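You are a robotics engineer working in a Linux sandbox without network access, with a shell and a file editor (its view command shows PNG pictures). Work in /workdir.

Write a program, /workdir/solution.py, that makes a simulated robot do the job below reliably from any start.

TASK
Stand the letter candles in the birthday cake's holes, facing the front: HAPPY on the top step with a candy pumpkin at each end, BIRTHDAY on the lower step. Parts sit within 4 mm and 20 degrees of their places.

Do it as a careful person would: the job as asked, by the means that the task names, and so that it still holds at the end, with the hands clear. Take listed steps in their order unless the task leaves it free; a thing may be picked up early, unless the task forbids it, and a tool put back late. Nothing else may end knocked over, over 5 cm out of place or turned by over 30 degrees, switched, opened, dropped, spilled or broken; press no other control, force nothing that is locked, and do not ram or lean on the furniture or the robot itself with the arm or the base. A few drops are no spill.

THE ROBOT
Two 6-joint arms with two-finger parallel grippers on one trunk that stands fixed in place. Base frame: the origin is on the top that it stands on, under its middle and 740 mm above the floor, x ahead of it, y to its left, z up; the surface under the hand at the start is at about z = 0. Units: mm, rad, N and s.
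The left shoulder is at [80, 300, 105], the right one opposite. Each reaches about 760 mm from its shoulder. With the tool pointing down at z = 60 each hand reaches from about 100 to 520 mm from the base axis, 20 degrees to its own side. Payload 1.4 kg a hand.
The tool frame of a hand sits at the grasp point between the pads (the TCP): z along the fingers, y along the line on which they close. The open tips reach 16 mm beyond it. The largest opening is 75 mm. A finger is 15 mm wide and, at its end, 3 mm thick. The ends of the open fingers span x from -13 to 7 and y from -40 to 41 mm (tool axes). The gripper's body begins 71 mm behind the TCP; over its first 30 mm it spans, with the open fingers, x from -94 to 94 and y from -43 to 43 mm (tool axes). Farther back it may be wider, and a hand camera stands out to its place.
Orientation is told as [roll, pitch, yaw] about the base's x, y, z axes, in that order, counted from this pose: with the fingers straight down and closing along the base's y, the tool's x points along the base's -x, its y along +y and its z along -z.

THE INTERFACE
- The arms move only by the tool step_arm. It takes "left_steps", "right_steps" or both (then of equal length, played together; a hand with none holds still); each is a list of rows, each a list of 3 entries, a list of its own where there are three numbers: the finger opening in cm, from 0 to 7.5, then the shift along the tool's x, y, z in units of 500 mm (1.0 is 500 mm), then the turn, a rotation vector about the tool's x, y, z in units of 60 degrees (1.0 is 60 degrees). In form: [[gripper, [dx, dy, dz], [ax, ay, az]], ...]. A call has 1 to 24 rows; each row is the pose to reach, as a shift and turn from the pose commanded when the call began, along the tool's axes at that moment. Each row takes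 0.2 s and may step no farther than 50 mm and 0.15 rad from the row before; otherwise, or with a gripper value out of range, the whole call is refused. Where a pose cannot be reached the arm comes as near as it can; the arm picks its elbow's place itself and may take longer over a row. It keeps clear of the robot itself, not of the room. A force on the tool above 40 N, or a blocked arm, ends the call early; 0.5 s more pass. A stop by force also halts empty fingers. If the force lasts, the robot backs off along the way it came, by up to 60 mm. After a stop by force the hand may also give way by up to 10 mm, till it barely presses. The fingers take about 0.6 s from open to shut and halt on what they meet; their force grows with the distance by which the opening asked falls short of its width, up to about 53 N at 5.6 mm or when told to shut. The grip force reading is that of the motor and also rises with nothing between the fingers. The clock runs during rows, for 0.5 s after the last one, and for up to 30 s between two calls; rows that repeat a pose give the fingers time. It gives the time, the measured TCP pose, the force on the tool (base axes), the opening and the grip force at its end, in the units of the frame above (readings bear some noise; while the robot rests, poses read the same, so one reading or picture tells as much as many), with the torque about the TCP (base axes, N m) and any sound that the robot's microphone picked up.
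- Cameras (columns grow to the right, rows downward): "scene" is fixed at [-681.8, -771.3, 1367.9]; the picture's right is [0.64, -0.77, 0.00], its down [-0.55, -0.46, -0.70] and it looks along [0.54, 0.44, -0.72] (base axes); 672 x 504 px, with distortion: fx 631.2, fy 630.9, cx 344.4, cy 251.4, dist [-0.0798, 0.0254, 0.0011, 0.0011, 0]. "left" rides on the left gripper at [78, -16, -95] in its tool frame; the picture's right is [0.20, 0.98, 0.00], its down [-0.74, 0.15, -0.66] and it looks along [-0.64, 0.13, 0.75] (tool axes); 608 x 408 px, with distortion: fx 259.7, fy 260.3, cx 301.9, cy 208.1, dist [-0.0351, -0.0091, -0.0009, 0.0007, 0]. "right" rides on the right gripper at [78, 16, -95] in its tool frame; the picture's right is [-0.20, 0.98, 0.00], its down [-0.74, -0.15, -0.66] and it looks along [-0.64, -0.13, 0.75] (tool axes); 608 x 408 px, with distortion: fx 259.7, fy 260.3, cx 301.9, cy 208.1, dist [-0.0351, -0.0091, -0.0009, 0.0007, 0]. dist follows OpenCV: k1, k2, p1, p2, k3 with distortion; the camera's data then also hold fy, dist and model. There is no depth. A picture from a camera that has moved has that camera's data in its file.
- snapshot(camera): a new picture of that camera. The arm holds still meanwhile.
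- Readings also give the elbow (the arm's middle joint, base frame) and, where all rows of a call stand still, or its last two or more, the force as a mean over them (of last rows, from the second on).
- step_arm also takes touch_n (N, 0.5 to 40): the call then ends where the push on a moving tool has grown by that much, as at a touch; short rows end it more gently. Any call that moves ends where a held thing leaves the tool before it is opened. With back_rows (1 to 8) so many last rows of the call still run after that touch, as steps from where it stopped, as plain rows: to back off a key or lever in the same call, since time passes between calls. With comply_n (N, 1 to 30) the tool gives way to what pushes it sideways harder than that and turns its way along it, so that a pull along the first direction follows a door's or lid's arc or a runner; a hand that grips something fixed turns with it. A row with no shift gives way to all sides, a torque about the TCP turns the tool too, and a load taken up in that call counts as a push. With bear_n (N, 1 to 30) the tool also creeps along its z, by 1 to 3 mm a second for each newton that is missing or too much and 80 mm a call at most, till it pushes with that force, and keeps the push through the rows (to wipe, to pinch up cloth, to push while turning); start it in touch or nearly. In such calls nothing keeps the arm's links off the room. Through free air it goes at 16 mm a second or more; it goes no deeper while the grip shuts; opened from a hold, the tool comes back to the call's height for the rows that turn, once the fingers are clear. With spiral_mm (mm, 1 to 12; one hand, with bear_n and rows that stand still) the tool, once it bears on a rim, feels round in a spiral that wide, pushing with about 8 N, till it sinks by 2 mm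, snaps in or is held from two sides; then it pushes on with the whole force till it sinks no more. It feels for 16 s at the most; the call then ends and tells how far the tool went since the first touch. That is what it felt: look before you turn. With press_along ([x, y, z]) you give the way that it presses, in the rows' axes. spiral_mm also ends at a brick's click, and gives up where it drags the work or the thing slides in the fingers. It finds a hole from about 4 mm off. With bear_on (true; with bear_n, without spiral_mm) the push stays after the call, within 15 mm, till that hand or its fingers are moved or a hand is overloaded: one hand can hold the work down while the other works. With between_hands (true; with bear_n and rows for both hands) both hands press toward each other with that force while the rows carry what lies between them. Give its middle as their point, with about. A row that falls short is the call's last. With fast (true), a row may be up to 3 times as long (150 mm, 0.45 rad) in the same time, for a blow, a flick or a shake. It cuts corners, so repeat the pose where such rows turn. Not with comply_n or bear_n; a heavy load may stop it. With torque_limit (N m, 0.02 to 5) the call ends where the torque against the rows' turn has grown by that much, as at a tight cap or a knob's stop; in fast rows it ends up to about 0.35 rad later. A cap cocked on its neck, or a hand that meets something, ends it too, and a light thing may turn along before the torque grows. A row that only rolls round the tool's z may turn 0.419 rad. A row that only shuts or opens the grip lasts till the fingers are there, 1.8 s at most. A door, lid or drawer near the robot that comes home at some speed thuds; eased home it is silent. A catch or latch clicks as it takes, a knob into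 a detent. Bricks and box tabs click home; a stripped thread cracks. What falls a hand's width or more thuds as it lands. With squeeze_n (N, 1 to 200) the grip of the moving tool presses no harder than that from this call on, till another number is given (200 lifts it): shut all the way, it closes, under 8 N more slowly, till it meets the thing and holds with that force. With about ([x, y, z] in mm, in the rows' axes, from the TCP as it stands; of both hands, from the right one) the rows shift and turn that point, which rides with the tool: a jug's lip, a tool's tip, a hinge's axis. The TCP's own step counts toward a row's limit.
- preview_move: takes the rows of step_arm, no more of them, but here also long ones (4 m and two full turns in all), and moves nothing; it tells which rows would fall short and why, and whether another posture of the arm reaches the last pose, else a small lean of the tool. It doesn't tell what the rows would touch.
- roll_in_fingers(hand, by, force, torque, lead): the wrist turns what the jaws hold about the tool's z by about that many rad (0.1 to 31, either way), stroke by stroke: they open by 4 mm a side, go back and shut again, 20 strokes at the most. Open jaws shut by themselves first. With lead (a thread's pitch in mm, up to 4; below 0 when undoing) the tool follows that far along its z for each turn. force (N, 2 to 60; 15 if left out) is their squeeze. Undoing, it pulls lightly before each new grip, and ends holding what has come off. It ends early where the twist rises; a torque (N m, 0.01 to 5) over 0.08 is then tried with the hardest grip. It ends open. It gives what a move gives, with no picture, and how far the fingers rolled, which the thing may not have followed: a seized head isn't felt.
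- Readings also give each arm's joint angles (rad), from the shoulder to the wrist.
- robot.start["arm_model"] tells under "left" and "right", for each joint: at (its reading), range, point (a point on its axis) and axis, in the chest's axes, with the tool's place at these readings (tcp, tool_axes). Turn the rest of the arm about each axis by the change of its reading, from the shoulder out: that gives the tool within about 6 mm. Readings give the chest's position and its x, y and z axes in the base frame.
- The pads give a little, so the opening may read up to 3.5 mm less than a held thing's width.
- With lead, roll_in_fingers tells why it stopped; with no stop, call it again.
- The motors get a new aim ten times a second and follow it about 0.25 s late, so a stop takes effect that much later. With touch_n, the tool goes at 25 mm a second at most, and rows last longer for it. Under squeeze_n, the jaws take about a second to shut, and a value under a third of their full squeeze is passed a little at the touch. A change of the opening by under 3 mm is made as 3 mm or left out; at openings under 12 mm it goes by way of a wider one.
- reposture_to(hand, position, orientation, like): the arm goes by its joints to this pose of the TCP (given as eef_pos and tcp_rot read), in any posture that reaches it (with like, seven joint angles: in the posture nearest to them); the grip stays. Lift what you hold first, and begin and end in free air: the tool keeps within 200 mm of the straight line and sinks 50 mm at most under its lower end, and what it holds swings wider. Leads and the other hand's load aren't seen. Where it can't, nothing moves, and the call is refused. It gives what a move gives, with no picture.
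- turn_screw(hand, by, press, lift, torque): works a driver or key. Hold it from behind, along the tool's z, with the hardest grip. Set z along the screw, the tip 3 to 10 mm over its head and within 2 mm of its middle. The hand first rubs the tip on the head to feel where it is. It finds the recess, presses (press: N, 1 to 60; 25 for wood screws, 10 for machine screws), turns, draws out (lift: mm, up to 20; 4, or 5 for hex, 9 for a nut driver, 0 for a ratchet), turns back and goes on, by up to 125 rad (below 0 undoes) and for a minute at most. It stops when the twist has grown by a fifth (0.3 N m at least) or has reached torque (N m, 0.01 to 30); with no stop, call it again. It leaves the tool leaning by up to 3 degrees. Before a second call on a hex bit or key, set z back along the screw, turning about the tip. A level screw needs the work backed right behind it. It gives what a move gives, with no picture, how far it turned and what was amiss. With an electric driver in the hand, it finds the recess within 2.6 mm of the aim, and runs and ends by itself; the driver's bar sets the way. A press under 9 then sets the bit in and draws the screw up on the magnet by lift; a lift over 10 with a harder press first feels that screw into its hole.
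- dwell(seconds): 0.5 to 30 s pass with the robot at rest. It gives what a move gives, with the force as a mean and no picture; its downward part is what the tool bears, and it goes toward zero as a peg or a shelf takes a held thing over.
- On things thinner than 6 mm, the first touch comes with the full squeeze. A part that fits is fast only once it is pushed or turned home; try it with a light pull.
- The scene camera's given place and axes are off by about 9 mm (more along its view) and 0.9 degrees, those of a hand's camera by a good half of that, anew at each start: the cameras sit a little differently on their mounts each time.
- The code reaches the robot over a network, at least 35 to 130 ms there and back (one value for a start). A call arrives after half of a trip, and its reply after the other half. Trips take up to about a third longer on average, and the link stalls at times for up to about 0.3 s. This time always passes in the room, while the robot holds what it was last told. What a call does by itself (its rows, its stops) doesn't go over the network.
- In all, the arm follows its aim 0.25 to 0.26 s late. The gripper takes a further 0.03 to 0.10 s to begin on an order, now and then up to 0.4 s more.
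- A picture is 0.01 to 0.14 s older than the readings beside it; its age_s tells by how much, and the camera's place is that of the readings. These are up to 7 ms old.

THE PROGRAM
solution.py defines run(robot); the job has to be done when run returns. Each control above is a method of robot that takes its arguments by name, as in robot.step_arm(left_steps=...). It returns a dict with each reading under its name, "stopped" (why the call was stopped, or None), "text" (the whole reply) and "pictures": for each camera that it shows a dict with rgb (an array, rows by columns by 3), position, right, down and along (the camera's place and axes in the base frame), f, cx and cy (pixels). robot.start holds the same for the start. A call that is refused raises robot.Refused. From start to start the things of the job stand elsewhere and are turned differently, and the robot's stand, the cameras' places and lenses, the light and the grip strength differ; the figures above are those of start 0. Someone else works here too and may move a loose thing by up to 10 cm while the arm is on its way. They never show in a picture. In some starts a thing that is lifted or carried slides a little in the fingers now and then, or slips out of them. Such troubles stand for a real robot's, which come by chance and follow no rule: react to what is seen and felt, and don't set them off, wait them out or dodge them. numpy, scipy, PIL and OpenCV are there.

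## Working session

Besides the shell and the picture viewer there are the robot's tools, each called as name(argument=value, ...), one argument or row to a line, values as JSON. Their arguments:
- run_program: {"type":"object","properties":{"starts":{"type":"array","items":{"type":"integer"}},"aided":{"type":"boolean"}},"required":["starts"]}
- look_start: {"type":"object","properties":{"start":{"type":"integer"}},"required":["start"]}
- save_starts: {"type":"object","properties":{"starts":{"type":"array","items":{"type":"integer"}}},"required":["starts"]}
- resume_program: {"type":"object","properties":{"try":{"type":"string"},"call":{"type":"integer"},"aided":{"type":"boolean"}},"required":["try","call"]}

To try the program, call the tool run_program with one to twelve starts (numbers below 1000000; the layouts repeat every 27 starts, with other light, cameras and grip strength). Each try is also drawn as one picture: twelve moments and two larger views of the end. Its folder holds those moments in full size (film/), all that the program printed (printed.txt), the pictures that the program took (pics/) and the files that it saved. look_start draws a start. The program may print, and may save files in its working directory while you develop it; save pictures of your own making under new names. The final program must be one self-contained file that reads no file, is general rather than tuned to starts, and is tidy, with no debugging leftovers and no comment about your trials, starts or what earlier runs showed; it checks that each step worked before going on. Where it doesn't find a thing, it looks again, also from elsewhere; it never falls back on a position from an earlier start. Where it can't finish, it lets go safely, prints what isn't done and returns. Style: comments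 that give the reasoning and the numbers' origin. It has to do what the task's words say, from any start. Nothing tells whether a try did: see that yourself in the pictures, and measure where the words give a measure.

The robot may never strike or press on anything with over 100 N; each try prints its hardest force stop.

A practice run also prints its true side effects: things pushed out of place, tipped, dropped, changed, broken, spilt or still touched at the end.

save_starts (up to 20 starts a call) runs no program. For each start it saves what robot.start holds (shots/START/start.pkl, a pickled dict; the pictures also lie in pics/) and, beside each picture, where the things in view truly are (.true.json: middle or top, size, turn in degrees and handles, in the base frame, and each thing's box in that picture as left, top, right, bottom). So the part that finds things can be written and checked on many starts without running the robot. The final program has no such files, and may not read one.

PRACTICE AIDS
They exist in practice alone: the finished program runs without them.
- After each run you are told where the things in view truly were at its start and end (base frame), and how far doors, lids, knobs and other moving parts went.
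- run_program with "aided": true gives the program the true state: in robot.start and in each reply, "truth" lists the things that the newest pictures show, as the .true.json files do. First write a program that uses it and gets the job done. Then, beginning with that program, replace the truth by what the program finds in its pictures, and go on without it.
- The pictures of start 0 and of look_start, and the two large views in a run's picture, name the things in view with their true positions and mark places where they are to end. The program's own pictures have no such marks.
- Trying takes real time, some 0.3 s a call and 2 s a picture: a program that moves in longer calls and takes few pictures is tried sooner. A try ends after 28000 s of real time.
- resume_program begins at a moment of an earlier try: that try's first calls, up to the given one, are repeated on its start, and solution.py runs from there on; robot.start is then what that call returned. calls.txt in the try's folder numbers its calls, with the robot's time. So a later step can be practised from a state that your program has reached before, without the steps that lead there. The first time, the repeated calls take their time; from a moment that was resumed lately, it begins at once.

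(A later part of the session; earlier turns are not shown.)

```bash
cd /workdir && cat src/40_models.py
```

```text
# --------------------------------------------------------------------------------------
# The shapes of the things, measured in close pictures. Each stands at z = 0 with its
# x along its rows of holes (the way the words read) and its y toward its back.
# --------------------------------------------------------------------------------------

UP = np.array([0.0, 0.0, 1.0])


def select(group, keep):
    return tuple(column[keep] for column in group[:3]) + group[3:]


def facing(eye, P, outward):
    """The cosine between each outward direction and the way to eye."""
    return np.sum((eye - P) * outward, axis=1) / np.linalg.norm(eye - P, axis=1)


def plate_outline(eye, rim, foot):
    """The outline of a plate: its top edge on the far sides, its foot on the near ones."""
    P, along, outward = rim
    P = P.copy()
    P[facing(eye, P, outward) > 0, 2] = foot
    return P, along, outward


def rings(holes, radius):
    outward = np.tile(circle(8), (len(holes), 1))
    return np.repeat(holes, 8, axis=0) + radius * outward, np.cross(UP, outward), outward


class Cake:
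    name = "cake"
    turn = 2 * math.pi  # the turn after which it looks the same
    height = 153.0  # with candles on it
    seat = 4.0  # its holes are 18 mm deep, so a part's foot rests that far above the icing
    mouth = 4.0  # how far from a hole's middle a spike's tip still goes in
    holes = np.array([(34 * (i - 3), 42, 104) for i in range(7)]
                     + [(34 * (i - 3.5), -44, 58) for i in range(8)], float)
    tiers = Shape([slab(130, 5, 79, 12, (58, 104)), slab(147.5, -90, 90, 12, (6, 58))], 1000)
    shape = Shape(tiers.solids + [box((-160, 160), (-105, 105), (0, 6.5))], 15)
    stripes = [border(130, 5, 79, 12, 84.3, 8), border(147.5, -90, 90, 12, 38, 8)]  # their upper edges
    board = border(159.8, -104.7, 104.7, 4, 6.7, 10)
    # For the search: colour, height, (half length, front, back) of an area, and its weight
    areas = [("gold", 6, (160, -105, 105), 3), ("gold", 6, (140, -85, 85), -3), ("gold", 6, (185, -130, 130), -1),
             ("stripe", 24, (156, -99, 99), 3), ("stripe", 24, (138, -81, 81), -3),
             ("stripe", 72, (139, -4, 88), 3), ("stripe", 72, (121, 14, 70), -3),
             ("cream", 104, (130, 5, 79), 0.4), ("cream", 58, (147, -90, 0), 0.4)]

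    @classmethod
    def edges(cls, eye, free):
        groups = []
        for P, along, outward in cls.stripes:
            least = np.clip(np.linalg.norm(eye - P, axis=1) / 600, 0.15, 0.3)  # flatter, a stripe is too thin
            groups.append(select((P, along, np.tile(UP, (len(P), 1)), "stripe"), facing(eye, P, outward) > least))
        board = plate_outline(eye, cls.board, 1.3)
        groups.append(select(board + ("gold",), ~cls.tiers.crossed(eye, board[0], 3)))
        ring = rings(cls.holes[free], 5.4)
        groups.append(select(ring + ("ring",), ~cls.tiers.crossed(eye, ring[0] + 4 * UP, 3)))
        return groups


class Block:
    name = "block"
    turn = math.pi
    height, seat, mouth = 73.0, 0.0, 2.4
    holes = np.array([(x, y, 28) for y in (-40, 40) for x in (-84, -28, 28, 84)], float)
    shape = Shape([slab(120, -75, 75, 8, (0, 28))], 15)
    rim = border(120, -74.8, 74.8, 8.3, 28, 7)
    areas = [("wood", 14, (124, -79, 79), 2.5), ("wood", 14, (155, -110, 110), -1.5)]

    @classmethod
    def edges(cls, eye, free):
        return [plate_outline(eye, cls.rim, 0) + ("timber",),
                rings(cls.holes[free], 2.75) + ("shade",)]


def bowl(top, bottom, straight, widest):
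    a = np.linspace(0, math.pi, 7)
    arc = np.c_[straight + (widest - straight) * np.sin(a), (top + bottom + (top - bottom) * np.cos(a)) / 2]
    return [(-8.8, top), *arc, (-8.8, bottom)]


def stroke(a, b):
    """A stroke of a letter: 4.4 mm wide with round ends, 9 mm thick, cut off by the foot."""
    a, b = np.array(a, float), np.array(b, float)
    along = (b - a) / np.linalg.norm(b - a)
    rim = 2.2 * circle(8)[:, :2] @ np.array([along, (-along[1], along[0])])
    return [(x, y, max(z, 4)) for x, z in np.r_[a + rim, b + rim] for y in (-4.5, 4.5)]


SPIKE = 22.0  # its length under each part
TIP = np.array([0.0, 0.0, -SPIKE])
POINT = Shape([np.r_[turned([(1.5, 0), (1.5, 4 - SPIKE)], 8), turned([(0.4, -SPIKE)], 8)]], 1.5)
FOOT = Shape([box((-11, 11), (-4.5, 4.5), (0, 4))], 1.5)
CARRIED = Shape([np.r_[box((-12, 12), (-8, 8), (0, 40)), [TIP]]], 1000)  # about the room that any part takes


class Letter:
    thickness = 9.0
    middle = np.array([0.0, 0.0, 21.0])  # where the pads take it
    pale = [POINT, FOOT]
    bulk = Shape([box((-11, 11), (-4.5, 4.5), (0, 40)), box((-9, 9), (-0.5, 0.5), (40, 45))], 12)  # with wicks

    def __init__(self, name, colour, symmetric, *lines):
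        self.name, self.symmetric = name, symmetric
        self.pieces = [(Shape([stroke(a, b) for line in lines for a, b in zip(line, line[1:])], 1.7), colour)]


class Pumpkin:
    name, symmetric = "pumpkin", True
    thickness = 26.0
    middle = np.array([0.0, 0.0, 11.5])
    pale = [POINT]
    bulk = Shape([turned([(8, 0), (13.5, 6), (13.5, 15), (3, 27)], 8)], 30)
    body = turned([(r, 10.6 + side * z) for side in (1, -1)
                   for r, z in ((13, 1.8), (12.3, 5), (10.7, 7.6), (8.2, 9.4), (4, 10.6))], 20)
    pieces = [(Shape([body], 2), "orange"), (Shape([turned([(2.5, 21), (1.8, 27)], 8)], 1.5), "green")]


STEM = [(-8.8, 4), (-8.8, 37.8)]
KINDS = {kind.name: kind for kind in (
    Letter("H", "red", True, STEM, [(8.8, 4), (8.8, 37.8)], [(-8.8, 22.3), (8.8, 22.3)]),
    Letter("A", "blue", True, [(-8.8, 4), (0, 37.8), (8.8, 4)], [(-5, 18), (5, 18)]),
    Letter("P", "green", False, STEM, bowl(37.8, 21, 1, 8.8)),
    Letter("Y", "purple", True, [(0, 4), (0, 22)], [(-8.8, 37.8), (0, 22), (8.8, 37.8)]),
    Letter("B", "pink", False, STEM, bowl(37.8, 23, 0, 6.8), bowl(23, 7, 1.5, 8.8)),
    Letter("I", "teal", True, [(0, 7), (0, 37.8)], [(-5, 7), (5, 7)], [(-5, 37.8), (5, 37.8)]),
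    Letter("R", "yellow", False, STEM, bowl(37.8, 22, 1, 8.4), [(-0.5, 22), (8.8, 4)]),
    Letter("T", "brown", True, [(0, 4), (0, 37.8)], [(-8.8, 37.8), (8.8, 37.8)]),
    Letter("D", "orange", False, STEM, bowl(37.8, 7, -2, 8.8)),
    Pumpkin)}

# What belongs in each of the cake's holes, and the order that the card behind it shows:
# HAPPY, the pumpkins, BIRTHDAY.
WANTED = ["pumpkin", *"HAPPY", "pumpkin", *"BIRTHDAY"]
ORDER = [1, 2, 3, 4, 5, 0, 6, *range(7, 15)]


@functools.cache
def gripper(opening):
    """The fingers and their carriage in the tool frame. A finger is a pyramid with an upright
    face toward the camera and a back that slants away at 43 degrees."""
    tip = [(6, 0, 16.3), (6, 2.9, 16.1), (-4.5, 0, 16.4), (-4.5, 1.5, 16.1)]
    kink = [(6, 0, -10.7), (6, 7.7, -10.7), (-30, 0, -10.7), (-30, 3, -10.7)]
    root = [(x, y, z) for x in (6, -63) for y in (0, 24) for z in (-48, -71) if (x, y, z) != (-63, 24, -48)]
    fingers = [[(x, side * (opening / 2 + y), z) for x, y, z in corners]
               for side in (1, -1) for corners in (tip + kink, kink + root)]
    return Shape(fingers + [box((-94, 6), (-43, 43), (-101, -62))], 1000)


@functools.cache
def hand(opening, side):
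    """The same with the camera (a 28 mm cube on a stalk) and the wrist's motors."""
    camera = box((59, 97), (-16 * side - 16, -16 * side + 16), (-114, -76))
    stalk = np.r_[camera[::2], box((0, 0), (-10, 10), (-160, -130))]
    return Shape(gripper(opening).solids + [camera, stalk, box((-84, 0), (-40, 40), (-200, -101))], 40)


@functools.cache
def limb(length):
    """A link of an arm along z, with the motors at its ends."""
    return Shape([turned([(30, -45), (52, -20), (52, length + 20), (30, length + 45)], 8)], 40)


def finger_edges(opening):
    """Points on the fingers' outlines in the tool frame: (points, along, outward, feature)."""
    lines = [((6, 2.93, 16.09), (6, 7.68, -10.69), (0, 1, 0), 8),
             ((6, 7.68, -10.69), (6, 23.02, -47.42), (0, 1, 0), 10),
             ((-4.49, 0, 16.39), (-18.45, 0.24, 1.81), (0, -1, 0), 8),
             ((-18.45, 0.24, 1.81), (-48.25, 2.35, -31.1), (0, -1, 0), 8),
             ((6, 0.4, 16.09), (6, 1.9, 16.09), (0, 0, 1), 3),
             ((4.5, 0.1, 16.13), (-3.5, 0.1, 16.36), (0, 0, 1), 4)]
    rows = []
    for a, b, outward, count in lines:
        a, run = np.add(a, (0, opening / 2, 0)), np.subtract(b, a)
        for side in (1, -1):
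            rows += [np.array([a + t * run, run, outward]) * (1, side, 1) for t in np.linspace(0.1, 0.9, count)]
    return (*np.array(rows).transpose(1, 0, 2), "shade")
```

```bash
cd /workdir && cat src/60_arm.py src/70_world.py; ls src dev
```

```text
# --------------------------------------------------------------------------------------
# An arm: moving it, and what is known of its errors
# --------------------------------------------------------------------------------------

SQUEEZE = 20  # N: some hundred times a candle's weight
MOST_LEAD = np.repeat([10, 2.5 * DEG], 3)  # twice what friction holds back


class Trouble(Exception):
    """A step did not work, or something is not as the plan took it to be."""


class Arm:
    def __init__(self, robot, name):
        self.robot, self.name = robot, name
        self.kin = Kinematics(robot.start["arm_model"][name], np.array(robot.start["chest position"]))
        self.side = 1 if name == "left" else -1
        self.note(robot.start)
        self.given_mount = inv(self.read) @ Picture(robot.start["pictures"][name]).read
        self.errors = np.zeros(15)  # offsets of six joints and of the camera, and three joints' sag
        self.opening = self.width
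        self.aim = self.read  # the commanded pose
        self.lead = np.zeros(6)  # how far the command runs ahead of where the tool is to be
        self.held = self.hold = None  # the part in its fingers, and how it sits there
        self.other = None  # the second arm
        self.casts = []

    def note(self, reply):
        self.read = read_pose(reply, self.name)
        self.width = reply[self.name + "_width"]
        self.joints = list(reply[self.name + "_joint angles"])
        self.force = np.array(reply[self.name + "_force"])

    @property
    def mount(self):
        return self.given_mount @ nudge(self.errors[6:12])

    @staticmethod
    def loads(q):
        """The weight's lever on the shoulder, the elbow and the wrist's bend, each about 1."""
        upper, fore, hand = np.sin(np.cumsum(q[1:4]))
        return np.array([upper + 0.7 * fore - 0.3 * hand, fore - 0.5 * hand, -hand])

    def offsets(self, q):
        return self.errors[:6] + np.r_[0, self.errors[12:] * self.loads(q), 0, 0]

    def true_angles(self):
        q = self.kin.angles(self.read)
        return q + self.offsets(q)

    def tool(self):
        return self.kin.tool(self.true_angles())

    def as_read(self, q):
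        """The readings at which the joints truly stand at q."""
        return q - self.offsets(q - self.offsets(q))

    def spare(self, T):
        """The room that the joints have left at a tool pose; their ends go by their readings."""
        q = self.kin.angles(T)
        return -1.0 if q is None else self.kin.spare(q - self.offsets(q))

    def body(self, q):
        """The upper arm, the forearm, the hand and its load in a posture, as (pose, shape)."""
        tool, points, axes = self.kin.chain(q)
        solids = []
        for a, b in zip(points[1:3], points[2:4]):
            length = np.linalg.norm(b - a)
            along = (b - a) / length
            solids.append((pose(np.c_[np.cross(axes[1], along), axes[1], along], a), limb(round(length))))
        solids.append((tool, hand(round(self.opening), self.side)))
        return solids + [(tool @ part.local, CARRIED) for part in [self.held] if part]

    def send(self, poses, rest=0, **options):
        """Commands one row for each pose, and rest more that stand still."""
        poses = list(poses) + [poses[-1]] * rest
        for first in range(0, len(poses), 24):
            steps = [six(inv(self.aim) @ T) for T in poses[first:first + 24]]
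            rows = [[min(self.opening / 10, 7.5), (x[:3] / 500).tolist(), (x[3:] / (60 * DEG)).tolist()]
                    for x in steps]
            reply = self.robot.step_arm(**{self.name + "_steps": rows}, **options)
            self.note(reply)
            self.aim = self.aim @ nudge(steps[-1])
            if reply["stopped"] or "out of reach" in reply["text"]:
                self.anchor()
                raise Trouble(f"the {self.name} arm was stopped: {reply['stopped'] or 'out of reach'}")
            if self.held and not self.grips(self.held.kind):
                raise Trouble(f"the {self.held.kind.name} has slipped out of the fingers")

    def grips(self, kind):
        return -4 < self.width - kind.thickness < 3  # the pads give a little

    def follow(self, path):
        """Goes along a finely spaced list of postures, in rows of up to 35 mm and 0.11 rad."""
        poses = [self.kin.tool(self.as_read(q)) for q in path]
        rows = [self.aim]
        for here, ahead in zip(poses, poses[1:]):
            step = six(inv(rows[-1]) @ ahead)
            if np.linalg.norm(step[:3]) > 35 or np.linalg.norm(step[3:]) > 0.11:
                rows.append(here)
        self.lead = np.zeros(6)
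        self.send(rows[1:] + poses[-1:], rest=2)

    def steer(self, goal, point, tolerance, tries=4):
        """Goes straight to a pose nearby. Friction leaves the tool some millimetres off, so a share
        of what is missing is added to the command until a point of the tool is within tolerance.
        Gives that point's miss in the base frame."""
        q = self.kin.angles(goal)
        if self.spare(goal) < -0.02:
            raise Trouble(f"the {self.name} arm can't reach")
        wanted = self.kin.tool(self.as_read(q)) @ pose(p=point)
        for _ in range(tries):
            command = pose(rot(self.lead[3:]) @ wanted[:3, :3], wanted[:3, 3] + self.lead[:3]) @ pose(p=-point)
            way = six(inv(self.aim) @ command)
            count = math.ceil(max(np.linalg.norm(way[:3]) / 12, np.linalg.norm(way[3:]) / 0.07, 1))
            self.send([self.aim @ nudge(way * (k + 1) / count) for k in range(count)], rest=1)
            got = self.read @ pose(p=point)
            miss = np.r_[wanted[:3, 3] - got[:3, 3], rotvec(wanted[:3, :3] @ got[:3, :3].T)]
            self.lead += miss * np.repeat([0.6, 0.4], 3)  # higher gains overshoot where a joint breaks loose
            self.lead = np.clip(self.lead, -MOST_LEAD, MOST_LEAD)
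            if np.linalg.norm(miss[:2]) < tolerance and abs(miss[2]) < tolerance + 1:
                break
        return miss[:3]

    def fingers(self, opening):
        self.opening = opening
        self.send([self.aim], rest=1, squeeze_n=SQUEEZE)

    def anchor(self):
        """Rows count from the commanded pose, which is never reported: this sets it anew."""
        R = self.read[:3, :3] @ DOWN
        turn = [math.atan2(R[2, 1], R[2, 2]), -math.asin(R[2, 0]), math.atan2(R[1, 0], R[0, 0])]
        self.aim, self.lead = self.read, np.zeros(6)
        with contextlib.suppress(self.robot.Refused):  # then the reading is the best guess
            self.note(self.robot.reposture_to(hand=self.name, position=self.read[:3, 3].tolist(),
                                              orientation=turn, like=self.joints))

    def look(self):
        return View(self, self.robot.snapshot(camera=self.name)["pictures"][self.name])


class View(Picture):
    """A picture from a hand, with the arm's posture and the things that were found in it."""

    def __init__(self, arm, data):
        super().__init__(data)
        self.arm, self.opening = arm, round(min(arm.width, 75))
        self.angles = arm.kin.angles(self.read @ inv(arm.given_mount))
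        self.other_arm = arm.other.body(arm.other.true_angles())
        self.found = {}
        arm.casts.append(self.cast)
        self.cast = np.median(arm.casts[:5], axis=0)  # in later, closer views the gripper mirrors the things

    @property
    def camera(self):
        return self.arm.kin.tool(self.angles + self.arm.offsets(self.angles)) @ self.arm.mount

    def pose_of(self, thing):
        return self.found[thing].T if thing in self.found else inv(self.camera) @ thing.pose

    def silhouette(self, T, shape, corner, size):
        """Draws a shape into the part of the picture with that corner and size."""
        mask = np.zeros(4 * size[::-1], np.float32)  # four times as fine, as OpenCV fills a little wide
        for solid in shape.solids:
            uv = np.round(4 * (self.px(apply(T, solid)) - corner) + 1.5).astype(np.int32)
            cv2.fillConvexPoly(mask, cv2.convexHull(uv), 1.0)
        return cv2.resize(mask, tuple(size), interpolation=cv2.INTER_AREA)


# --------------------------------------------------------------------------------------
# What is where. The arms' readings are off by degrees, so the offsets of their joints and
# cameras are worked out together with the places of the things, from all sightings so far.
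# --------------------------------------------------------------------------------------

def spread_of(*sigmas):
    return np.diag(np.square(sigmas))


class Thing:
    """The cake or a block. Each time it is found moved, it gets a new place."""

    def __init__(self, model):
        self.model = model
        self.place = None  # x, y, yaw
        self.inspected = False  # whether the parts on it have been looked for

    @property
    def pose(self):
        return upright(*self.place)

    def seat(self, hole, yaw=0.0):
        """The pose, in this thing's frame, of a part that stands in a hole."""
        return pose(rot([0, 0, yaw]), self.model.holes[hole] + self.model.seat * UP)


class Part:
    """A candle or a pumpkin. local is its pose in the frame of what it stands on or, while it is
    held, of the tool."""

    def __init__(self, kind, on, local):
        self.kind, self.on, self.local = kind, on, local

    @property
    def pose(self):
        return self.on.pose @ self.local

    @property
    def hole(self):
        """The hole that it stands in, if any."""
        off = np.linalg.norm(self.on.model.holes + self.on.model.seat * UP - self.local[:3, 3], axis=1)
        return int(off.argmin()) if off.min() < 5 else None


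class World:
    # How far the joints and the cameras' mounts are off at most starts, by the task's figures
    ERRORS = np.r_[[2.2 * DEG] * 6, [4.5] * 3, [0.35 * DEG] * 3, [1.0 * DEG] * 3]

    def __init__(self, arms):
        self.arms = arms
        arms[0].other, arms[1].other = arms[::-1]
        self.places, self.sightings = [], []
        self.cake, self.blocks, self.parts = Thing(Cake), [], []
        self.failed = []  # the tool poses that were aimed at when something went wrong
        self.spread = np.diag(np.tile(self.ERRORS, len(arms)) ** 2)

    @property
    def things(self):
        return [thing for thing in [self.cake] + self.blocks if thing.place is not None]

    @property
    def missing(self):
        """The names of the parts that have not been found."""
        return list(collections.Counter(WANTED) - collections.Counter(part.kind.name for part in self.parts))

    def is_free(self, thing, spot, without=None):
        return all(np.linalg.norm(spot - part.local[:3, 3]) > 20
                   for part in self.parts if part.on is thing and part is not without)

    def free_holes(self, thing, without=None):
        return [i for i, hole in enumerate(thing.model.holes) if self.is_free(thing, hole, without)]

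    def predict(self, arm, angles, place):
        """A thing's pose in an arm's camera (of the tool, without place), how it depends on
        the unknowns, and the covariance that play in the joints and the fit add to it."""
        count = len(self.ERRORS)
        J = np.zeros((6, count * len(self.arms) + 3 * len(self.places)))
        own = J[:, count * self.arms.index(arm):]
        tool, points, axes = arm.kin.chain(angles + arm.offsets(angles))
        where = tool if place is None else upright(*place)
        T = inv(tool @ arm.mount) @ where
        own[:, 6:12] = -adjoint(inv(T))
        if place is not None:
            own[:, :6] = -adjoint(inv(where)) @ np.c_[np.cross(points, axes), axes].T
            own[:, 12:15] = own[:, 1:4] * arm.loads(angles)
            column = count * len(self.arms) + 3 * [p is place for p in self.places].index(True)
            J[:2, column:column + 2], J[5, column + 2] = where[:2, :2].T, 1
        play = own[:, :12] * np.r_[[0.12 * DEG] * 6, [0.4] * 3, [0.08 * DEG] * 3]
        return T, J, play @ play.T

    def record(self, view, place, fit):
        """Adds a sighting and solves for all the unknowns again (Gauss-Newton)."""
        self.sightings.append((view.arm, view.angles, place, fit))
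        count = len(self.ERRORS)
        for _ in range(5):
            now = np.concatenate([arm.errors for arm in self.arms] + [np.zeros(3)] * len(self.places))
            sigma = np.concatenate([self.ERRORS] * len(self.arms) + [(100, 100, 1)] * len(self.places))
            A, b = np.diag(sigma ** -2.0), -now / sigma ** 2
            for arm, angles, where, seen in self.sightings:
                T, J, play = self.predict(arm, angles, where)
                soften = np.linalg.inv(np.eye(6) + seen.info @ play)
                A += J.T @ soften @ seen.info @ J
                b += J.T @ soften @ (seen.pull - seen.info @ six(inv(seen.T) @ T))
            self.spread = np.linalg.inv(A)
            step = self.spread @ b
            for i, arm in enumerate(self.arms):
                arm.errors += step[count * i:count * (i + 1)]
            for where, change in zip(self.places, step[count * len(self.arms):].reshape(-1, 3)):
                where += change
            if np.abs(step / sigma).max() < 0.05:
                break

    def new_place(self, T, sigma=100.0):
        self.places.append(np.array([T[0, 3], T[1, 3], yaw_of(T)]))
        self.spread = np.pad(self.spread, (0, 3))
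        self.spread[-3:, -3:] = spread_of(sigma, sigma, sigma / 100)
        return self.places[-1]

    def expect(self, view, place):
        T, J, play = self.predict(view.arm, view.angles, place)
        return T, J @ self.spread @ J.T + play
dev:
an.py
an2.py
an3.py
base.py
bl.py
boot.pkl
boot.py
boot2.pkl
build.sh
cakeT.pkl
cakeobs.pkl
cakeposes.py
cam.py
cf.py
col.pkl
col0.py
dbg.py
e1.py
e2.py
e3.py
e4.py
e5.py
fing.pkl
fing.py
fits.pkl
hits.py
hov.py
hs.py
hs2.py
hs3.py
logs.py
ls_truth.py
m1.py
m2.py
m3.py
m4.py
m5.py
m6.py
m7.py
m8.py
m9.py
mont.py
p1.py
p2.py
p3.py
pairs.py
pd.py
ph.py
ph2.py
pics.py
pk.py
poses.pkl
pr.py
pr2.py
ps.py
ps2.py
q.py
reach.py
rings.py
rp.py
s1.py
shapes.py
sub.py
t1.py
t10.py
t11.py
t12.py
t13.py
t14.py
t2.py
t3.py
t4.py
t5.py
t6.py
t7.py
t8.py
t9.py
truth.py
vis0.py
wrap.py
x_probe.py

src:
10_geom.py
20_solid.py
30_picture.py
40_models.py
60_arm.py
70_world.py
75_things.py
77_parts.py
80_plan.py
90_job.py
```

```bash
cd /workdir && cat src/75_things.py src/77_parts.py
```

```text
# --------------------------------------------------------------------------------------
# Finding the fingers, the cake and the blocks in a view
# --------------------------------------------------------------------------------------

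CELL = 7.0  # mm, of the top views that are searched
FIELD = np.stack(np.meshgrid(np.arange(-60, 680, CELL), np.arange(-680, 680, CELL), indexing="ij"), -1)
SURPRISE = 30.0  # a chi-square of six degrees of freedom passes this once in 25,000 times
CAMERA = np.zeros(3)


def covers(world, view, but=None):
    """All that may hide something in a view, as (pose in the camera, shape)."""
    tool = inv(view.arm.mount)
    out = [(tool, gripper(view.opening))]
    out += [(view.pose_of(thing), thing.model.shape) for thing in world.things if thing is not but]
    out += [(view.pose_of(part.on) @ part.local, part.kind.bulk)
            for part in world.parts if part.on and but not in (part, part.on)]
    held = view.arm.held
    if held not in (None, but):
        out += [(tool @ held.local, shape) for shape in [held.kind.bulk, POINT]]
    back = inv(view.camera)
    if but is not None and but is view.arm.other.held:
        return out
    return out + [(back @ T, shape) for T, shape in view.other_arm]


def find_fingers(world, view):
    """The fingers are always in the picture, and tell how the camera sits on its mount."""
    fit = Fit(view, *world.expect(view, None), lambda T: [finger_edges(view.arm.width)])
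    if fit.share > 0.7:
        world.record(view, None, fit)


def fit_thing(world, view, thing, guess, spread):
    others = covers(world, view, thing)
    own = [(part.local, part.kind.bulk) for part in world.parts if part.on is thing]
    free = world.free_holes(thing)
    if thing is not world.cake and not thing.inspected:  # any of its holes may hold a letter
        own, free = [(pose(p=hole), Letter.bulk) for hole in thing.model.holes], []

    def edges(T):
        groups = thing.model.edges(inv(T)[:3, 3], free)
        P = apply(T, np.concatenate([group[0] for group in groups]))
        shown = ~hidden(CAMERA, P, others + [(T @ local, shape) for local, shape in own], 1.5)
        ends = np.cumsum([len(group[0]) for group in groups])
        return [select(group, keep) for group, keep in zip(groups, np.split(shown, ends))]

    return Fit(view, guess, spread, edges)


@functools.cache
def area_kernels(model):
    """For each yaw in steps of 10 degrees, the weights of the model's areas on the search grid."""
    grid = CELL * (np.moveaxis(np.indices((67, 67)), 0, -1) - 33)
    kernels = {}
    for yaw in np.arange(0, model.turn - 0.01, 10 * DEG):
        u, v = np.moveaxis(grid @ rot([0, 0, yaw])[:2, :2], -1, 0)
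        layers = kernels[yaw] = {}
        for colour, z, (half, front, back), weight in model.areas:
            inside = np.minimum(half - np.abs(u), np.minimum(v - front, back - v))
            layers[colour, z] = layers.get((colour, z), 0) + weight * np.clip(inside / CELL + 0.5, 0, 1)
    return kernels


def likely_poses(view, model, allowed):
    """Where the model's coloured areas match the picture as seen from above, best first."""
    kernels, back, top_views = area_kernels(model), inv(view.camera), {}
    for colour, z in kernels[0]:
        P = apply(back, np.dstack([FIELD, np.full(FIELD.shape[:2], z)]))
        top_views[colour, z] = sample(view.features[colour], view.px(P)) * view.shows(P)
    score = allowed * np.array([sum(cv2.filter2D(top_views[key], -1, kernel, borderType=cv2.BORDER_CONSTANT)
                                    for key, kernel in layers.items()) for layers in kernels.values()])
    # Less than 25 cells' worth of a match is hardly a corner of the thing.
    peaks = np.argwhere((score == ndimage.maximum_filter(score, 5, mode="wrap")) & (score > max(25, score.max() / 2)))
    peaks = sorted(peaks, key=lambda peak: -score[tuple(peak)])[:4]
    return [back @ upright(*FIELD[i, j], list(kernels)[k]) for k, i, j in peaks]


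def search(world, view, thing, allowed):
    """The best fit of a thing anywhere on the allowed cells, if it leaves no doubt."""
    def refit(guess, size):
        fit = fit_thing(world, view, thing, guess, size ** 2 * spread_of(1, 1, 1, 0.003, 0.003, 0.007))
        if fit.share > 0.4:  # its first rounds may have been led astray, so once more from there
            fit = fit_thing(world, view, thing, fit.T, 25 * spread_of(1, 1, 1, 0.005, 0.005, 0.007))
        return fit

    fits = [refit(guess, 14) for guess in likely_poses(view, thing.model, allowed)]
    if not fits:
        return None
    best = max(fits, key=lambda fit: fit.merit)
    # A fit that is one hole off along the rows meets most edges, too.
    pitch = thing.model.holes[1] - thing.model.holes[0]
    best = max([best] + [refit(best.T @ pose(p=k * pitch), 5) for k in (-1, 1)], key=lambda fit: fit.merit)
    lean = math.acos(min(1, (view.camera @ best.T)[2, 2]))
    return best if beyond_doubt(best) and lean < 12 * DEG else None


def beyond_doubt(fit):
    """Right fits meet four fifths of their edges or more, and from nearby are good to a millimetre."""
    return fit.met > 50 and fit.share > 0.76 and np.diag(fit.spread)[:3].max() < 1.5 ** 2


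def surprise(world, view, thing, fit):
    T, spread = world.expect(view, thing.place)
    off = six(inv(T) @ fit.T)
    return off @ np.linalg.solve(spread + fit.spread, off)


def within(place, radius):
    return np.linalg.norm(FIELD - place[:2], axis=-1) < radius


LOOSE = spread_of(2, 2, 1, 0.003, 0.003, 0.02)  # a thing may have been nudged, and the arm has some play


def track(world, view, thing, insist=False):
    """Finds a known thing in a view, also after it was moved. Unless told to insist, it does
    not search for a thing of which little should show."""
    T, spread = world.expect(view, thing.place)
    loose = spread + LOOSE
    fit = fit_thing(world, view, thing, T, loose)
    if fit.seen < 50 and not insist:
        return False
    if fit.met < (14 if insist else 35) or fit.share < 0.7 or fit.moved @ np.linalg.solve(loose, fit.moved) > SURPRISE \
            or np.diag(spread)[:3].max() > 8 ** 2:
        fit = search(world, view, thing, within(thing.place, 170))  # moved by 100 mm, and the arm's error
        if fit is None:
            return False
        if abs(wrap(yaw_of(inv(T) @ fit.T))) > thing.model.turn / 2:
            fit = fit_thing(world, view, thing, fit.T @ upright(0, 0, math.pi), loose)
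    if surprise(world, view, thing, fit) > SURPRISE:
        if not beyond_doubt(fit):
            return False
        thing.place = world.new_place(view.camera @ fit.T)
    view.found[thing] = fit
    world.record(view, thing.place, fit)
    return True


def discover(world, view):
    """Searches a view for the cake and for blocks that are not known yet."""
    for thing in [world.cake] * (world.cake.place is None) + [Thing(Block)]:
        allowed = np.ones(FIELD.shape[:2], bool)
        for known in world.things:
            allowed &= ~within(known.place, 170)
        fit = search(world, view, thing, allowed)
        if fit:
            thing.place = world.new_place(view.camera @ fit.T)
            view.found[thing] = fit
            world.record(view, thing.place, fit)
            if thing is not world.cake:
                world.blocks.append(thing)


# --------------------------------------------------------------------------------------
# Finding the candles and the pumpkins
# --------------------------------------------------------------------------------------

def patch(image, corner, size):
    return sample(image, corner + np.indices(size[::-1]).transpose(1, 2, 0)[..., ::-1])


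def resemblance(view, kind, T, reach):
    """How well a part at the pose T, give or take reach pixels, covers the pixels of its colour
    and no others (0 to 1), and the ray to its middle where it does so best."""
    shape, colour = kind.pieces[0]
    uv = view.px(apply(T, np.concatenate(shape.solids)))
    corner = np.floor(uv.min(axis=0)).astype(int) - 3
    size = np.ceil(uv.max(axis=0)).astype(int) + 4 - corner
    drawn = cv2.GaussianBlur(view.silhouette(T, shape, corner, size), (0, 0), 0.6)
    seen = patch(view.features[colour], corner - reach, size + 2 * reach)
    both = 2 * cv2.matchTemplate(seen, drawn, cv2.TM_CCORR)
    _, score, _, shift = cv2.minMaxLoc(both / (both + cv2.matchTemplate(seen, drawn, cv2.TM_SQDIFF) + 1e-6))
    return score, view.rays([view.px(apply(T, kind.middle)) + shift - reach])[0]


def onto_level(T, ray, height):
    """Where a ray from the camera meets a level of a thing at the pose T, in the thing's frame."""
    back = inv(T)
    way = back[:3, :3] @ ray
    return back[:3, 3] + way * (height - back[2, 3]) / way[2]


def in_sight(world, view, P, but=None):
    return view.shows(P) & ~hidden(CAMERA, P, covers(world, view, but))


YAWS = np.arange(24) * 15 * DEG


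def recognise(world, views, thing, spot, names):
    """Which of the named parts stands about a spot on a thing: (kind, its foot's place, the
    evidence for each yaw), or None."""
    corners = spot + box((-8, 8), (-8, 8), (5, 30))
    views = [view for view in views if thing in view.found
             and in_sight(world, view, apply(view.pose_of(thing), corners)).all()]
    views = sorted(views, key=lambda view: np.linalg.norm(apply(view.pose_of(thing), spot)))[:4]
    best, most = None, 0.0
    for kind in map(KINDS.get, names):
        evidence, places, top = np.zeros(len(YAWS)), [], 0.0
        for view in views:
            T = view.pose_of(thing)
            middle = apply(T, spot + kind.middle)
            scale = view.focal[0] / middle[2]  # pixels to the millimetre
            reach = round(16 * scale)  # a part may stand beside its hole
            around = patch(view.features[kind.pieces[0][1]], view.px(middle) - 2 * reach, np.array([4 * reach] * 2))
            if around.sum() < 120 * scale ** 2:  # the thinnest letter covers twice that many square mm
                continue
            yaws = YAWS[:1 if kind is Pumpkin else 12 if kind.symmetric else 24]
            scores, rays = zip(*[resemblance(view, kind, T @ pose(rot([0, 0, yaw]), spot), reach) for yaw in yaws])
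            foot = onto_level(T, rays[np.argmax(scores)], spot[2] + kind.middle[2]) - kind.middle
            if max(scores) > 0.7 and np.linalg.norm(foot - spot) < 20 and world.is_free(thing, foot):
                evidence += scale * np.maximum(np.resize(scores, len(YAWS)) - 0.5, 0)
                top = max(top, *scores)
                places.append(foot)
        if top > 0.78 and evidence.max() > most:
            best, most = (kind, np.median(places, axis=0), evidence), evidence.max()
    return best


def likeliest_yaw(evidence, front=0.0):
    k = (evidence * (1 + 0.02 * np.sign(np.cos(YAWS - front)))).argmax()
    before, top, after = evidence[[k - 1, k, (k + 1) % len(YAWS)]]
    return YAWS[k] + 7.5 * DEG * np.clip((before - after) / (before - 2 * top + after - 1e-9), -1, 1)


def inspect(world, views, thing):
    """Adds the missing parts that stand in a thing's holes."""
    found = [(hole, recognise(world, views, thing, thing.seat(hole)[:3, 3], world.missing))
             for hole in world.free_holes(thing)]
    found = [(hole, *result) for hole, result in found if result]
    # Letters on one block mostly face one way. That settles those that look alike from both sides.
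    common = sum((evidence - np.roll(evidence, 12) for _, _, _, evidence in found), np.zeros(len(YAWS)))
    for hole, kind, foot, evidence in sorted(found, key=lambda result: -result[3].max()):
        if kind.name in world.missing:
            seat = thing.seat(hole, likeliest_yaw(evidence, np.angle(common @ np.exp(1j * YAWS))))
            beside = np.linalg.norm(foot - seat[:3, 3]) > 6
            world.parts.append(Part(kind, thing, pose(seat[:3, :3], foot) if beside else seat))
    thing.inspected = True


def find_strays(world, views, block):
    """Adds the missing parts that stand anywhere else on a block."""
    for spot in box(range(-105, 106, 21), range(-63, 64, 21), [Block.holes[0, 2]]):
        result = world.is_free(block, spot) and recognise(world, views, block, spot, world.missing)
        if result:
            kind, foot, evidence = result
            world.parts.append(Part(kind, block, pose(rot([0, 0, likeliest_yaw(evidence)]), foot)))


def part_edges(view, T, pieces, others):
    """The edges that show of a part at the pose T. pieces are its (shape, colour)."""
    eye, groups = inv(T)[:3, 3], []
    for shape, colour in pieces:
        group = shape.creases(eye) if shape is FOOT else shape.outline(eye, 2 * np.linalg.norm(eye) / view.focal[0])
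        own = [(T, other) for other, _ in pieces if other is not shape]
        P = apply(T, group[0])
        groups.append(select(group + (colour,), ~hidden(CAMERA, P, others, 0.3) & ~hidden(CAMERA, P, own, -0.1)))
    return groups


def confirm(world, view, part, turn=8 * DEG):
    """Checks that a standing part is where it is thought to be, and refines its pose.
    turn is how far its yaw may be off."""
    kind, T, others = part.kind, view.pose_of(part.on), covers(world, view, part)
    play = 1.0 if part.hole is not None and part.on in view.found else 4.0
    spread = spread_of(play, play, 1.5, 1.5 * DEG, 1.5 * DEG, 1e-4 if kind is Pumpkin else turn)
    fit, *mirrored = (Fit(view, T @ part.local @ upright(0, 0, yaw), spread,
                          lambda guess: part_edges(view, guess, kind.pieces, others))
                      for yaw in [0] + [math.pi] * (not kind.symmetric))
    if mirrored and mirrored[0].merit > fit.merit + 30:  # seen edge on, both match about as well
        fit = mirrored[0]
    DBG("confirm", view, part, fit)
    # Yellow and brown make weak edges against the wood, but still fill their outline.
    if fit.met < 12 or fit.share < 0.55 and (fit.share < 0.35 or resemblance(view, kind, fit.T, 2)[0] < 0.75):
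        return False
    part.local = inv(T) @ fit.T
    return True


def bell(offsets, spread):
    """The normal density, up to a factor, of offsets (... x n) with the covariance spread."""
    return np.exp(-0.5 * np.sum(offsets @ np.linalg.inv(spread) * offsets, axis=-1))


PADS = np.array([0.0, 0.0, 10.0])  # their middle, in the tool frame
STEPS = np.arange(-12, 12.1, 0.5)
GRID = np.stack(np.meshgrid(STEPS, STEPS), -1).astype(np.float32)  # mm


class Hold:
    """The odds for how a part sits in the fingers. The flat pads let it turn about their middle and
    shift between them, and nothing else. The hand's own camera sees it edge on, which leaves
    the turn open; the other hand's camera sees its face, but small. Together they settle it."""

    TURNS = np.arange(-33, 33.1, 1.5) * DEG

    def __init__(self, part):
        self.part, self.taken = part, part.local
        self.odds = self.around(2 * DEG, 2.0)  # how well a part's pose is known when it is taken

    def around(self, turn, shift):
        odds = bell(self.TURNS[:, None], spread_of(turn))[:, None, None] * bell(GRID, spread_of(shift, shift))
        return odds / odds.sum()

    def local(self, turn, x=0.0, z=0.0):
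        return pose(rot([0, turn, 0]), PADS + (x, 0, z)) @ pose(p=-PADS) @ self.taken

    def matches(self, world, view, tool):
        """For each turn and each shift of GRID across the line of sight, how many pixels of the
        part's edges lie on edges of the picture. Also the shift that a move of the tool makes."""
        kind, foot = self.part.kind, self.taken[:3, 3]
        pieces = kind.pieces + [(pale, None) for pale in kind.pale]
        others = covers(world, view, self.part) + [(tool, gripper(round(kind.thickness)))]
        scale = view.focal[0] / apply(tool, foot)[2]
        edges = {colour: -2.5 * np.dstack(np.gradient(view.features[colour])[::-1]) if colour else view.grain
                 for _, colour in pieces}  # each is 1 on a sharp edge
        table = np.zeros(self.odds.shape)
        for turn, scores in zip(self.TURNS, table):
            T = tool @ self.local(turn)
            for P, along, outward, colour in part_edges(view, T, pieces, others):
                if len(P):
                    uv, J, across = view.normals(T, P, along, outward)
                    length = np.minimum(np.linalg.norm(np.einsum("nij,nj->ni", J[..., :3], along), axis=1), 1.5)
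                    if not colour:
                        across = np.c_[across[:, 0] ** 2 - across[:, 1] ** 2, 2 * across.prod(axis=1)]
                    seen = sample(edges[colour], uv[:, None] + scale * GRID.reshape(-1, 2))
                    # An edge that isn't there counts a fifth against.
                    scores += (np.einsum("nsk,nk->s", seen, length[:, None] * across) - 0.2 * length.sum()).reshape(scores.shape)
        return table, view.motion(tool, foot[None])[1][0, :, :3] / scale

    def weigh(self, table, J, spread):
        """Takes in a view's table of matches, given the covariance of the tool's place in that view."""
        kernel = bell(GRID, J @ spread @ J.T + spread_of(0.3, 0.3))
        at = (GRID @ J[:, [0, 2]].T - STEPS[0]) * 2
        likelihood = np.exp(table - table.max())
        for odds, layer in zip(self.odds, likelihood):
            odds *= np.maximum(sample(cv2.filter2D(layer, -1, kernel), at), 0) + 1e-7
        self.odds /= self.odds.sum()

    def update(self, world, own, side, tool, spread):
        """Takes in a view from each hand. tool is the tool's pose in the second, spread the covariance
        of its place. Sets the part's pose in the fingers, and gives how far the tool is truly off
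        that place (in its own axes), and how far the spike's tip may be from where it seems."""
        self.odds = 0.97 * self.odds + 0.03 * self.around(20 * DEG, 3.5)  # it may have slid meanwhile
        # Points along an edge err together, so each counts for less than one unit of log odds.
        table, J = self.matches(world, own, inv(own.arm.mount))
        self.weigh(table / 2, J, spread_of(0.5, 0.5, 0.5))
        table, J = self.matches(world, side, tool)
        table /= 1.2
        self.weigh(table, J, spread)

        turns = self.odds.sum(axis=(1, 2))
        near = np.abs(self.TURNS - self.TURNS[ndimage.uniform_filter1d(turns, 3).argmax()]) < 5 * DEG
        turn = np.average(self.TURNS[near], weights=turns[near])
        shift = np.average(GRID.reshape(-1, 2), axis=0, weights=self.odds[near].sum(axis=0).ravel())
        self.part.local = self.local(turn, *shift)
        left, seen = GRID - J[:, [0, 2]] @ shift, J @ spread @ J.T + spread_of(0.3, 0.3)
        layer = table[np.abs(self.TURNS - turn).argmin()]
        left = np.average(left.reshape(-1, 2), axis=0, weights=(np.exp(layer - layer.max()) * bell(left, seen)).ravel() + 1e-12)
        doubt = np.linalg.norm(self.part.kind.middle - TIP) / 2 * math.sqrt(turns @ (self.TURNS - turn) ** 2)
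        DBG("hold", turn, shift, doubt, left)
        return spread @ J.T @ np.linalg.solve(seen, left), doubt


def sight(world, own, side, thing):
    """From a view of each hand: the thing's pose as the carrying arm has to take it for its next
    short move, and how far the spike's tip may be from where it seems."""
    guess, spread = world.expect(own, thing.place)
    # The watcher vouches that the thing stands in its place, so here even a few edges are of use.
    near, far = own.found.get(thing) or fit_thing(world, own, thing, guess, spread + LOOSE), side.found[thing]
    here, first = (near.T, near.spread) if near.share > 0.5 else (guess, spread + LOOSE)
    tool = inv(own.arm.mount @ here)  # in the thing's frame
    lever = adjoint(inv(tool @ pose(p=own.arm.hold.taken[:3, 3])))[:3]
    spread = lever @ (first + far.spread) @ lever.T + np.eye(3)  # and 1 mm for the camera's mount
    off, doubt = own.arm.hold.update(world, own, side, far.T @ tool, spread)
    return own.camera @ inv(own.arm.mount) @ pose(p=-off) @ inv(tool), doubt
```

```bash
cd /workdir && cat src/80_plan.py
```

```text
# --------------------------------------------------------------------------------------
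# Planning: what is in the way, paths, and which grips take a part to its hole
# --------------------------------------------------------------------------------------

HOVER = SPIKE + 13  # the lift at which a spike, or the fingers' ends, are well clear
MARGIN = 18.0  # on long moves the tool cuts corners and trails its command by half of that
TILTS = np.array([0, 8, 14, 20, 26, 32, 38]) * DEG
# The robot's camera pole and the arms' pedestals
POSTS = Shape([turned([(52, 0), (52, 50)], 8), turned([(35, 0), (35, 500)], 8)]
              + [turned([(55, 0), (55, 140)], 8) + (60, y, 0) for y in (300, -300)], 25)


class Room:
    """Everything that an arm must not touch, but for one part. limbs are those of the other arm.
    The robot stops by itself up to 16 mm from its posts and 43 mm from the other arm, so these
    get a wider berth."""

    def __init__(self, world, without=None, limbs=()):
        self.failed = world.failed
        standing = [(thing.pose, thing.model.shape, 0) for thing in world.things]
        # The instruction card stands behind the things and leans back by 30 degrees.
        self.rear = max([apply(T, shape.points)[:, 0].max() for T, shape, _ in standing], default=300)
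        standing += [(np.eye(4), POSTS, 16)] + [(T, shape, 34) for T, shape in limbs]
        self.large = [(inv(T), shape, berth) for T, shape, berth in standing]
        standing += [(part.pose, part.kind.bulk, 0) for part in world.parts if part is not without and part.on]
        self.points = np.concatenate([apply(T, shape.points) for T, shape, _ in standing])
        self.berths = np.concatenate([np.full(len(shape.points), berth) for _, shape, berth in standing])

    def clearance(self, T, shape):
        own = apply(T, shape.points)
        gaps = [own[:, 2].min(), (self.rear - own[:, 0] + own[:, 2] * math.tan(30 * DEG)).min() + 20]
        gaps += [thing.distance(apply(back, own)).min() - berth for back, thing, berth in self.large]
        near = np.maximum(own.min(axis=0) - self.points, self.points - own.max(axis=0)).max(axis=1) < 30 + self.berths
        if near.any():
            gaps.append((shape.distance(apply(inv(T), self.points[near])) - self.berths[near]).min())
        return min(gaps)

    def clearance_of(self, arm, q):
        """From the forearm on; the upper arm stays over its own pedestal."""
        return min(self.clearance(T, shape) for T, shape in arm.body(q)[1:])


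def lowest(arm, q):
    return min(apply(T, shape.points)[:, 2].min() for T, shape in arm.body(q)[2:])


def way_up(arm, q, height):
    """Postures about 5 mm apart, from q until the hand and its load are MARGIN over a height.
    The tool rises straight while the wrist allows it. Then the shoulder lifts it, or the elbow
    where that would draw the wrist too near the turret."""
    way = [q]
    while len(way) < 70 and lowest(arm, q) < height + MARGIN:
        tool = arm.kin.tool(q)
        if arm.spare(raised(tool, 5)) > min(0.03, arm.spare(tool) - 0.003):
            q = arm.kin.angles(raised(tool, 5))
        else:
            q = q - 0.015 * np.eye(6)[1 if arm.kin.radius(q) > 80 else 2]
        way.append(q)
    return np.array(way)


def stages(arm, tool, height):
    """Tool poses on the way up from one to over a height, closer together at the low end."""
    way = way_up(arm, arm.kin.angles(tool), height)
    return [arm.kin.tool(way[k]) for k in np.unique(np.minimum([1, 2, 4, 7, 11, 16, 22, 30, 70], len(way) - 1))]


def path_to(world, arm, goal):
    """Up, across and down again, or None. The way across lies over the height of the decorated
    cake everywhere, since things may be moved meanwhile."""
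    room, start = Room(world, limbs=arm.other.body(arm.other.true_angles())), arm.true_angles()
    up, down = way_up(arm, start, Cake.height), way_up(arm, goal, Cake.height)

    def free(path, end):
        needed = min(MARGIN, room.clearance_of(arm, end)) - MARGIN / 2
        return all(room.clearance_of(arm, q) > needed for q in path)

    if not (free(up[::3], start) and free(down[::3], goal)):
        return None
    tighter = min(up[-1], down[-1], key=lambda q: room.clearance_of(arm, q))
    arch = np.outer(np.sin(np.linspace(0, math.pi, 121)), (0, 0.6, 0.5, 0, 0, 0))
    for rise in (0, 0.1, 0.2, 0.35):
        for across in (np.linspace(up[-1], down[-1], 121), arm.kin.between(up[-1], down[-1], 121)):  # a swing, or straight
            across = across - rise * arch
            if all(lowest(arm, q) > Cake.height + MARGIN / 2 and arm.kin.radius(q) > 40 for q in across[::4]) \
                    and free(across[::4], tighter):
                return np.r_[up, across, down[::-1]]
    return None


def grip(kind, turn, tilt):
    """The tool's pose in a standing part's frame: the fingers close on its two faces (turn 0 or
    pi), and lean along them with the camera going down. The pads' middle is 10 mm past the TCP."""
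    return pose(rot([0, 0, turn]) @ DOWN @ rot([0, -tilt, 0]), kind.middle) @ pose(p=(0, 0, -10))


def open_for(kind):
    return round(kind.thickness + 15)


def grip_cost(room, arm, kind, tool):
    """How awkward it is to take or leave a part with this tool pose; infinite if it can't be done."""
    spare = min(arm.spare(T) for T in (tool, raised(tool, HOVER)))
    if spare < 0.02:
        return math.inf
    gap = min(room.clearance(tool, hand(round(opening), arm.side)) for opening in (kind.thickness, open_for(kind)))
    if gap < 2:
        return math.inf
    failures = sum(max(0, 20 - apart(tool, other)) for other in room.failed)
    return 60 * max(0, 0.12 - spare) + 1.2 * max(0, 8 - gap) + failures


def next_move(world, part, hole):
    """The best route of a part to a hole of the cake (with None, to any free hole): its cost and
    its first move (arm, grip, thing, the part's pose on that thing). Where no single grip serves
    at both ends, the part is stood in a free hole on the way, at any yaw, and taken anew: twice
    at the most."""
    room, kind, known = Room(world, part), part.kind, {}
    yaws = np.arange(-5, 7) * 30 * DEG

    def costs(T, grips):
        for arm, grasp, _ in grips:
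            tool = T @ grasp
            key = arm, (tool.round(2) + 0).tobytes()
            if key not in known:
                known[key] = grip_cost(room, arm, kind, tool)
            yield known[key]

    def table(stops, grips):
        return np.array([list(costs(thing.pose @ seat, grips)) for thing, seat in stops])

    def best(stops, onward):
        total = table(stops, firsts) + [price for _, _, price in firsts] + onward[:, None]
        stop, first = np.unravel_index(total.argmin(), total.shape)
        return total[stop, first], (*firsts[first][:2], *stops[stop])

    # At about 20 degrees the hand's camera sees the spike, and the fingers stand clear of neighbours.
    grips = [(arm, grip(kind, turn, tilt), 10 + 8 * abs(tilt - 20 * DEG))
             for arm in world.arms for turn in (yaws if kind is Pumpkin else (0, math.pi)) for tilt in TILTS]
    firsts = [(arm, inv(part.local), 10.0) for arm in world.arms if arm.held is part] \
        or [(arm, grasp, price + cost) for (arm, grasp, price), cost in zip(grips, costs(part.pose, grips))
            if cost < math.inf]
    if not firsts:
        return math.inf, None
    stops = [(thing, thing.seat(index, yaw))
             for thing in world.things for index in world.free_holes(thing, part) for yaw in yaws
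             # In another of its own holes it would seem to be set out of its order.
             if thing is not world.cake or index == hole or WANTED[index] != kind.name]
    extra = np.array([0 if thing is world.cake else 3 for thing, _ in stops])  # blocks have narrower holes
    if hole is None:
        return best(stops, extra)
    # A pumpkin is round, so it may arrive at any yaw. A letter stands askew only to save moves.
    turns, skews = (yaws, np.abs(yaws)) if kind is Pumpkin else (np.array([0, 6, -6, 12, -12]) * DEG,
                                                                 np.array([0, 6, 6, 30, 30]))
    goals = [(world.cake, world.cake.seat(hole, yaw)) for yaw in turns]
    direct = best(goals, skews)
    if direct[0] < 21:  # two moves never cost less
        return direct
    at_stop, prices = table(stops, grips), np.array([price for _, _, price in grips])
    onward = extra + (at_stop + prices + (table(goals, grips) + skews[:, None]).min(axis=0)).min(axis=1)
    onward = np.minimum(onward, extra + (at_stop + prices + (at_stop + onward[:, None]).min(axis=0)).min(axis=1))
    return min(direct, best(stops, onward), key=lambda route: route[0])


def in_place(world, part, hole):
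    return (part.on is world.cake and part.kind.name == WANTED[hole] and part.hole == hole
            and (part.kind is Pumpkin or abs(yaw_of(part.local)) < 16 * DEG))


def filled(world, hole):
    return any(in_place(world, part, hole) for part in world.parts)


def choose_move(world, hole):
    """The next move toward filling a hole, as (part, arm, grip, thing, pose), or None."""
    name = WANTED[hole]
    spare = [arm.held for arm in world.arms if arm.held] or [
        part for part in world.parts if part.kind.name == name and not any(in_place(world, part, other) for other in ORDER)]
    later = [other for other in ORDER if WANTED[other] == name and other != hole and not filled(world, other)]
    routes = []
    for part in spare:
        cost, move = next_move(world, part, hole)
        if len(spare) == 2 and later and cost < math.inf:
            # Its twin must get to the other hole later, when the cake has few holes left to stop at.
            future, twin = copy.copy(world), spare[1 - spare.index(part)]
            future.parts = [Part(KINDS[WANTED[other]], world.cake, world.cake.seat(other))
                            for other in ORDER[:ORDER.index(later[0])]]
            cost += min(next_move(future, twin, later[0])[0], 150)
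        DBG("route", hole, part, cost)
        routes.append((cost, part, move))
    cost, part, move = min(routes, key=lambda route: route[0], default=(math.inf, None, None))
    DBG("move", hole, part, cost, move)
    return (part, *move) if cost < math.inf else None


def posture(arm, bearing, radius, z, lean, roll):
    """From the TCP's bearing (degrees, outward), radius and height, and the tool's lean and roll."""
    turret = rot([0, 0, arm.side * bearing * DEG])
    return arm.kin.angles(pose(turret @ rot([0, -lean * DEG, 0]) @ rot([0, 0, arm.side * roll * DEG]) @ DOWN,
                               np.r_[arm.kin.base, z] + radius * turret[:, 0]))


@functools.cache
def postures_to_look(arm):
    """A spread of postures with room at every joint, and the base's pose in the camera at each."""
    postures = [posture(arm, *stand) for stand in itertools.product(
        range(-100, 76, 10), range(130, 620, 50), (130, 190, 250), range(5, 66, 15), range(-120, 121, 30))]
    postures = [q for q in postures if arm.kin.spare(q) > 0.12 and q[1] > -35 * DEG]
    return np.array(postures), np.array([inv(arm.kin.tool(q) @ arm.given_mount) for q in postures])


def lookouts(room, arm, points, face, tried, screens):
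    """Postures, as (worth, posture, the camera's place), that show the points large and nearly
    along +-face past the screens, well away from the places that were tried. Best first."""
    postures, backs = postures_to_look(arm)
    P = np.einsum("nij,kj->nki", backs[:, :3, :3], points) + backs[:, None, :3, 3]
    x, y = P[..., 0] / P[..., 2], P[..., 1] / P[..., 2]
    # Well inside the picture, and off the wedge that the shut fingers fill below its middle
    shown = (P[..., 2] > 0) & (np.abs(x) < 0.9) & (np.abs(y) < 0.58) & (y < 1.2 * np.abs(x) - 0.18)
    far = np.linalg.norm(P, axis=2)
    along = np.abs(np.einsum("nij,j,nki->nk", backs[:, :3, :3], face, P)) / far
    worth = shown * (0.4 + along) / np.maximum(far, 190)
    eyes = -np.einsum("nij,ni->nj", backs[:, :3, :3], backs[:, :3, 3])
    for eye in tried:
        worth *= np.clip(np.linalg.norm(eyes - eye, axis=1, keepdims=True) / 120, 0, 1)
    options = []
    for k in np.argsort(-worth.mean(axis=1))[:1500]:
        options.sort(key=lambda option: -option[0])
        while options and options[0][0] >= worth[k].mean():
            yield options.pop(0)
        seen = np.mean(worth[k] * ~hidden(eyes[k], points, screens)) * np.mean(shown[k])
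        if seen > 0 and room.clearance_of(arm, postures[k]) > MARGIN + 7:
            options.append((seen, postures[k], eyes[k]))
    yield from options
```

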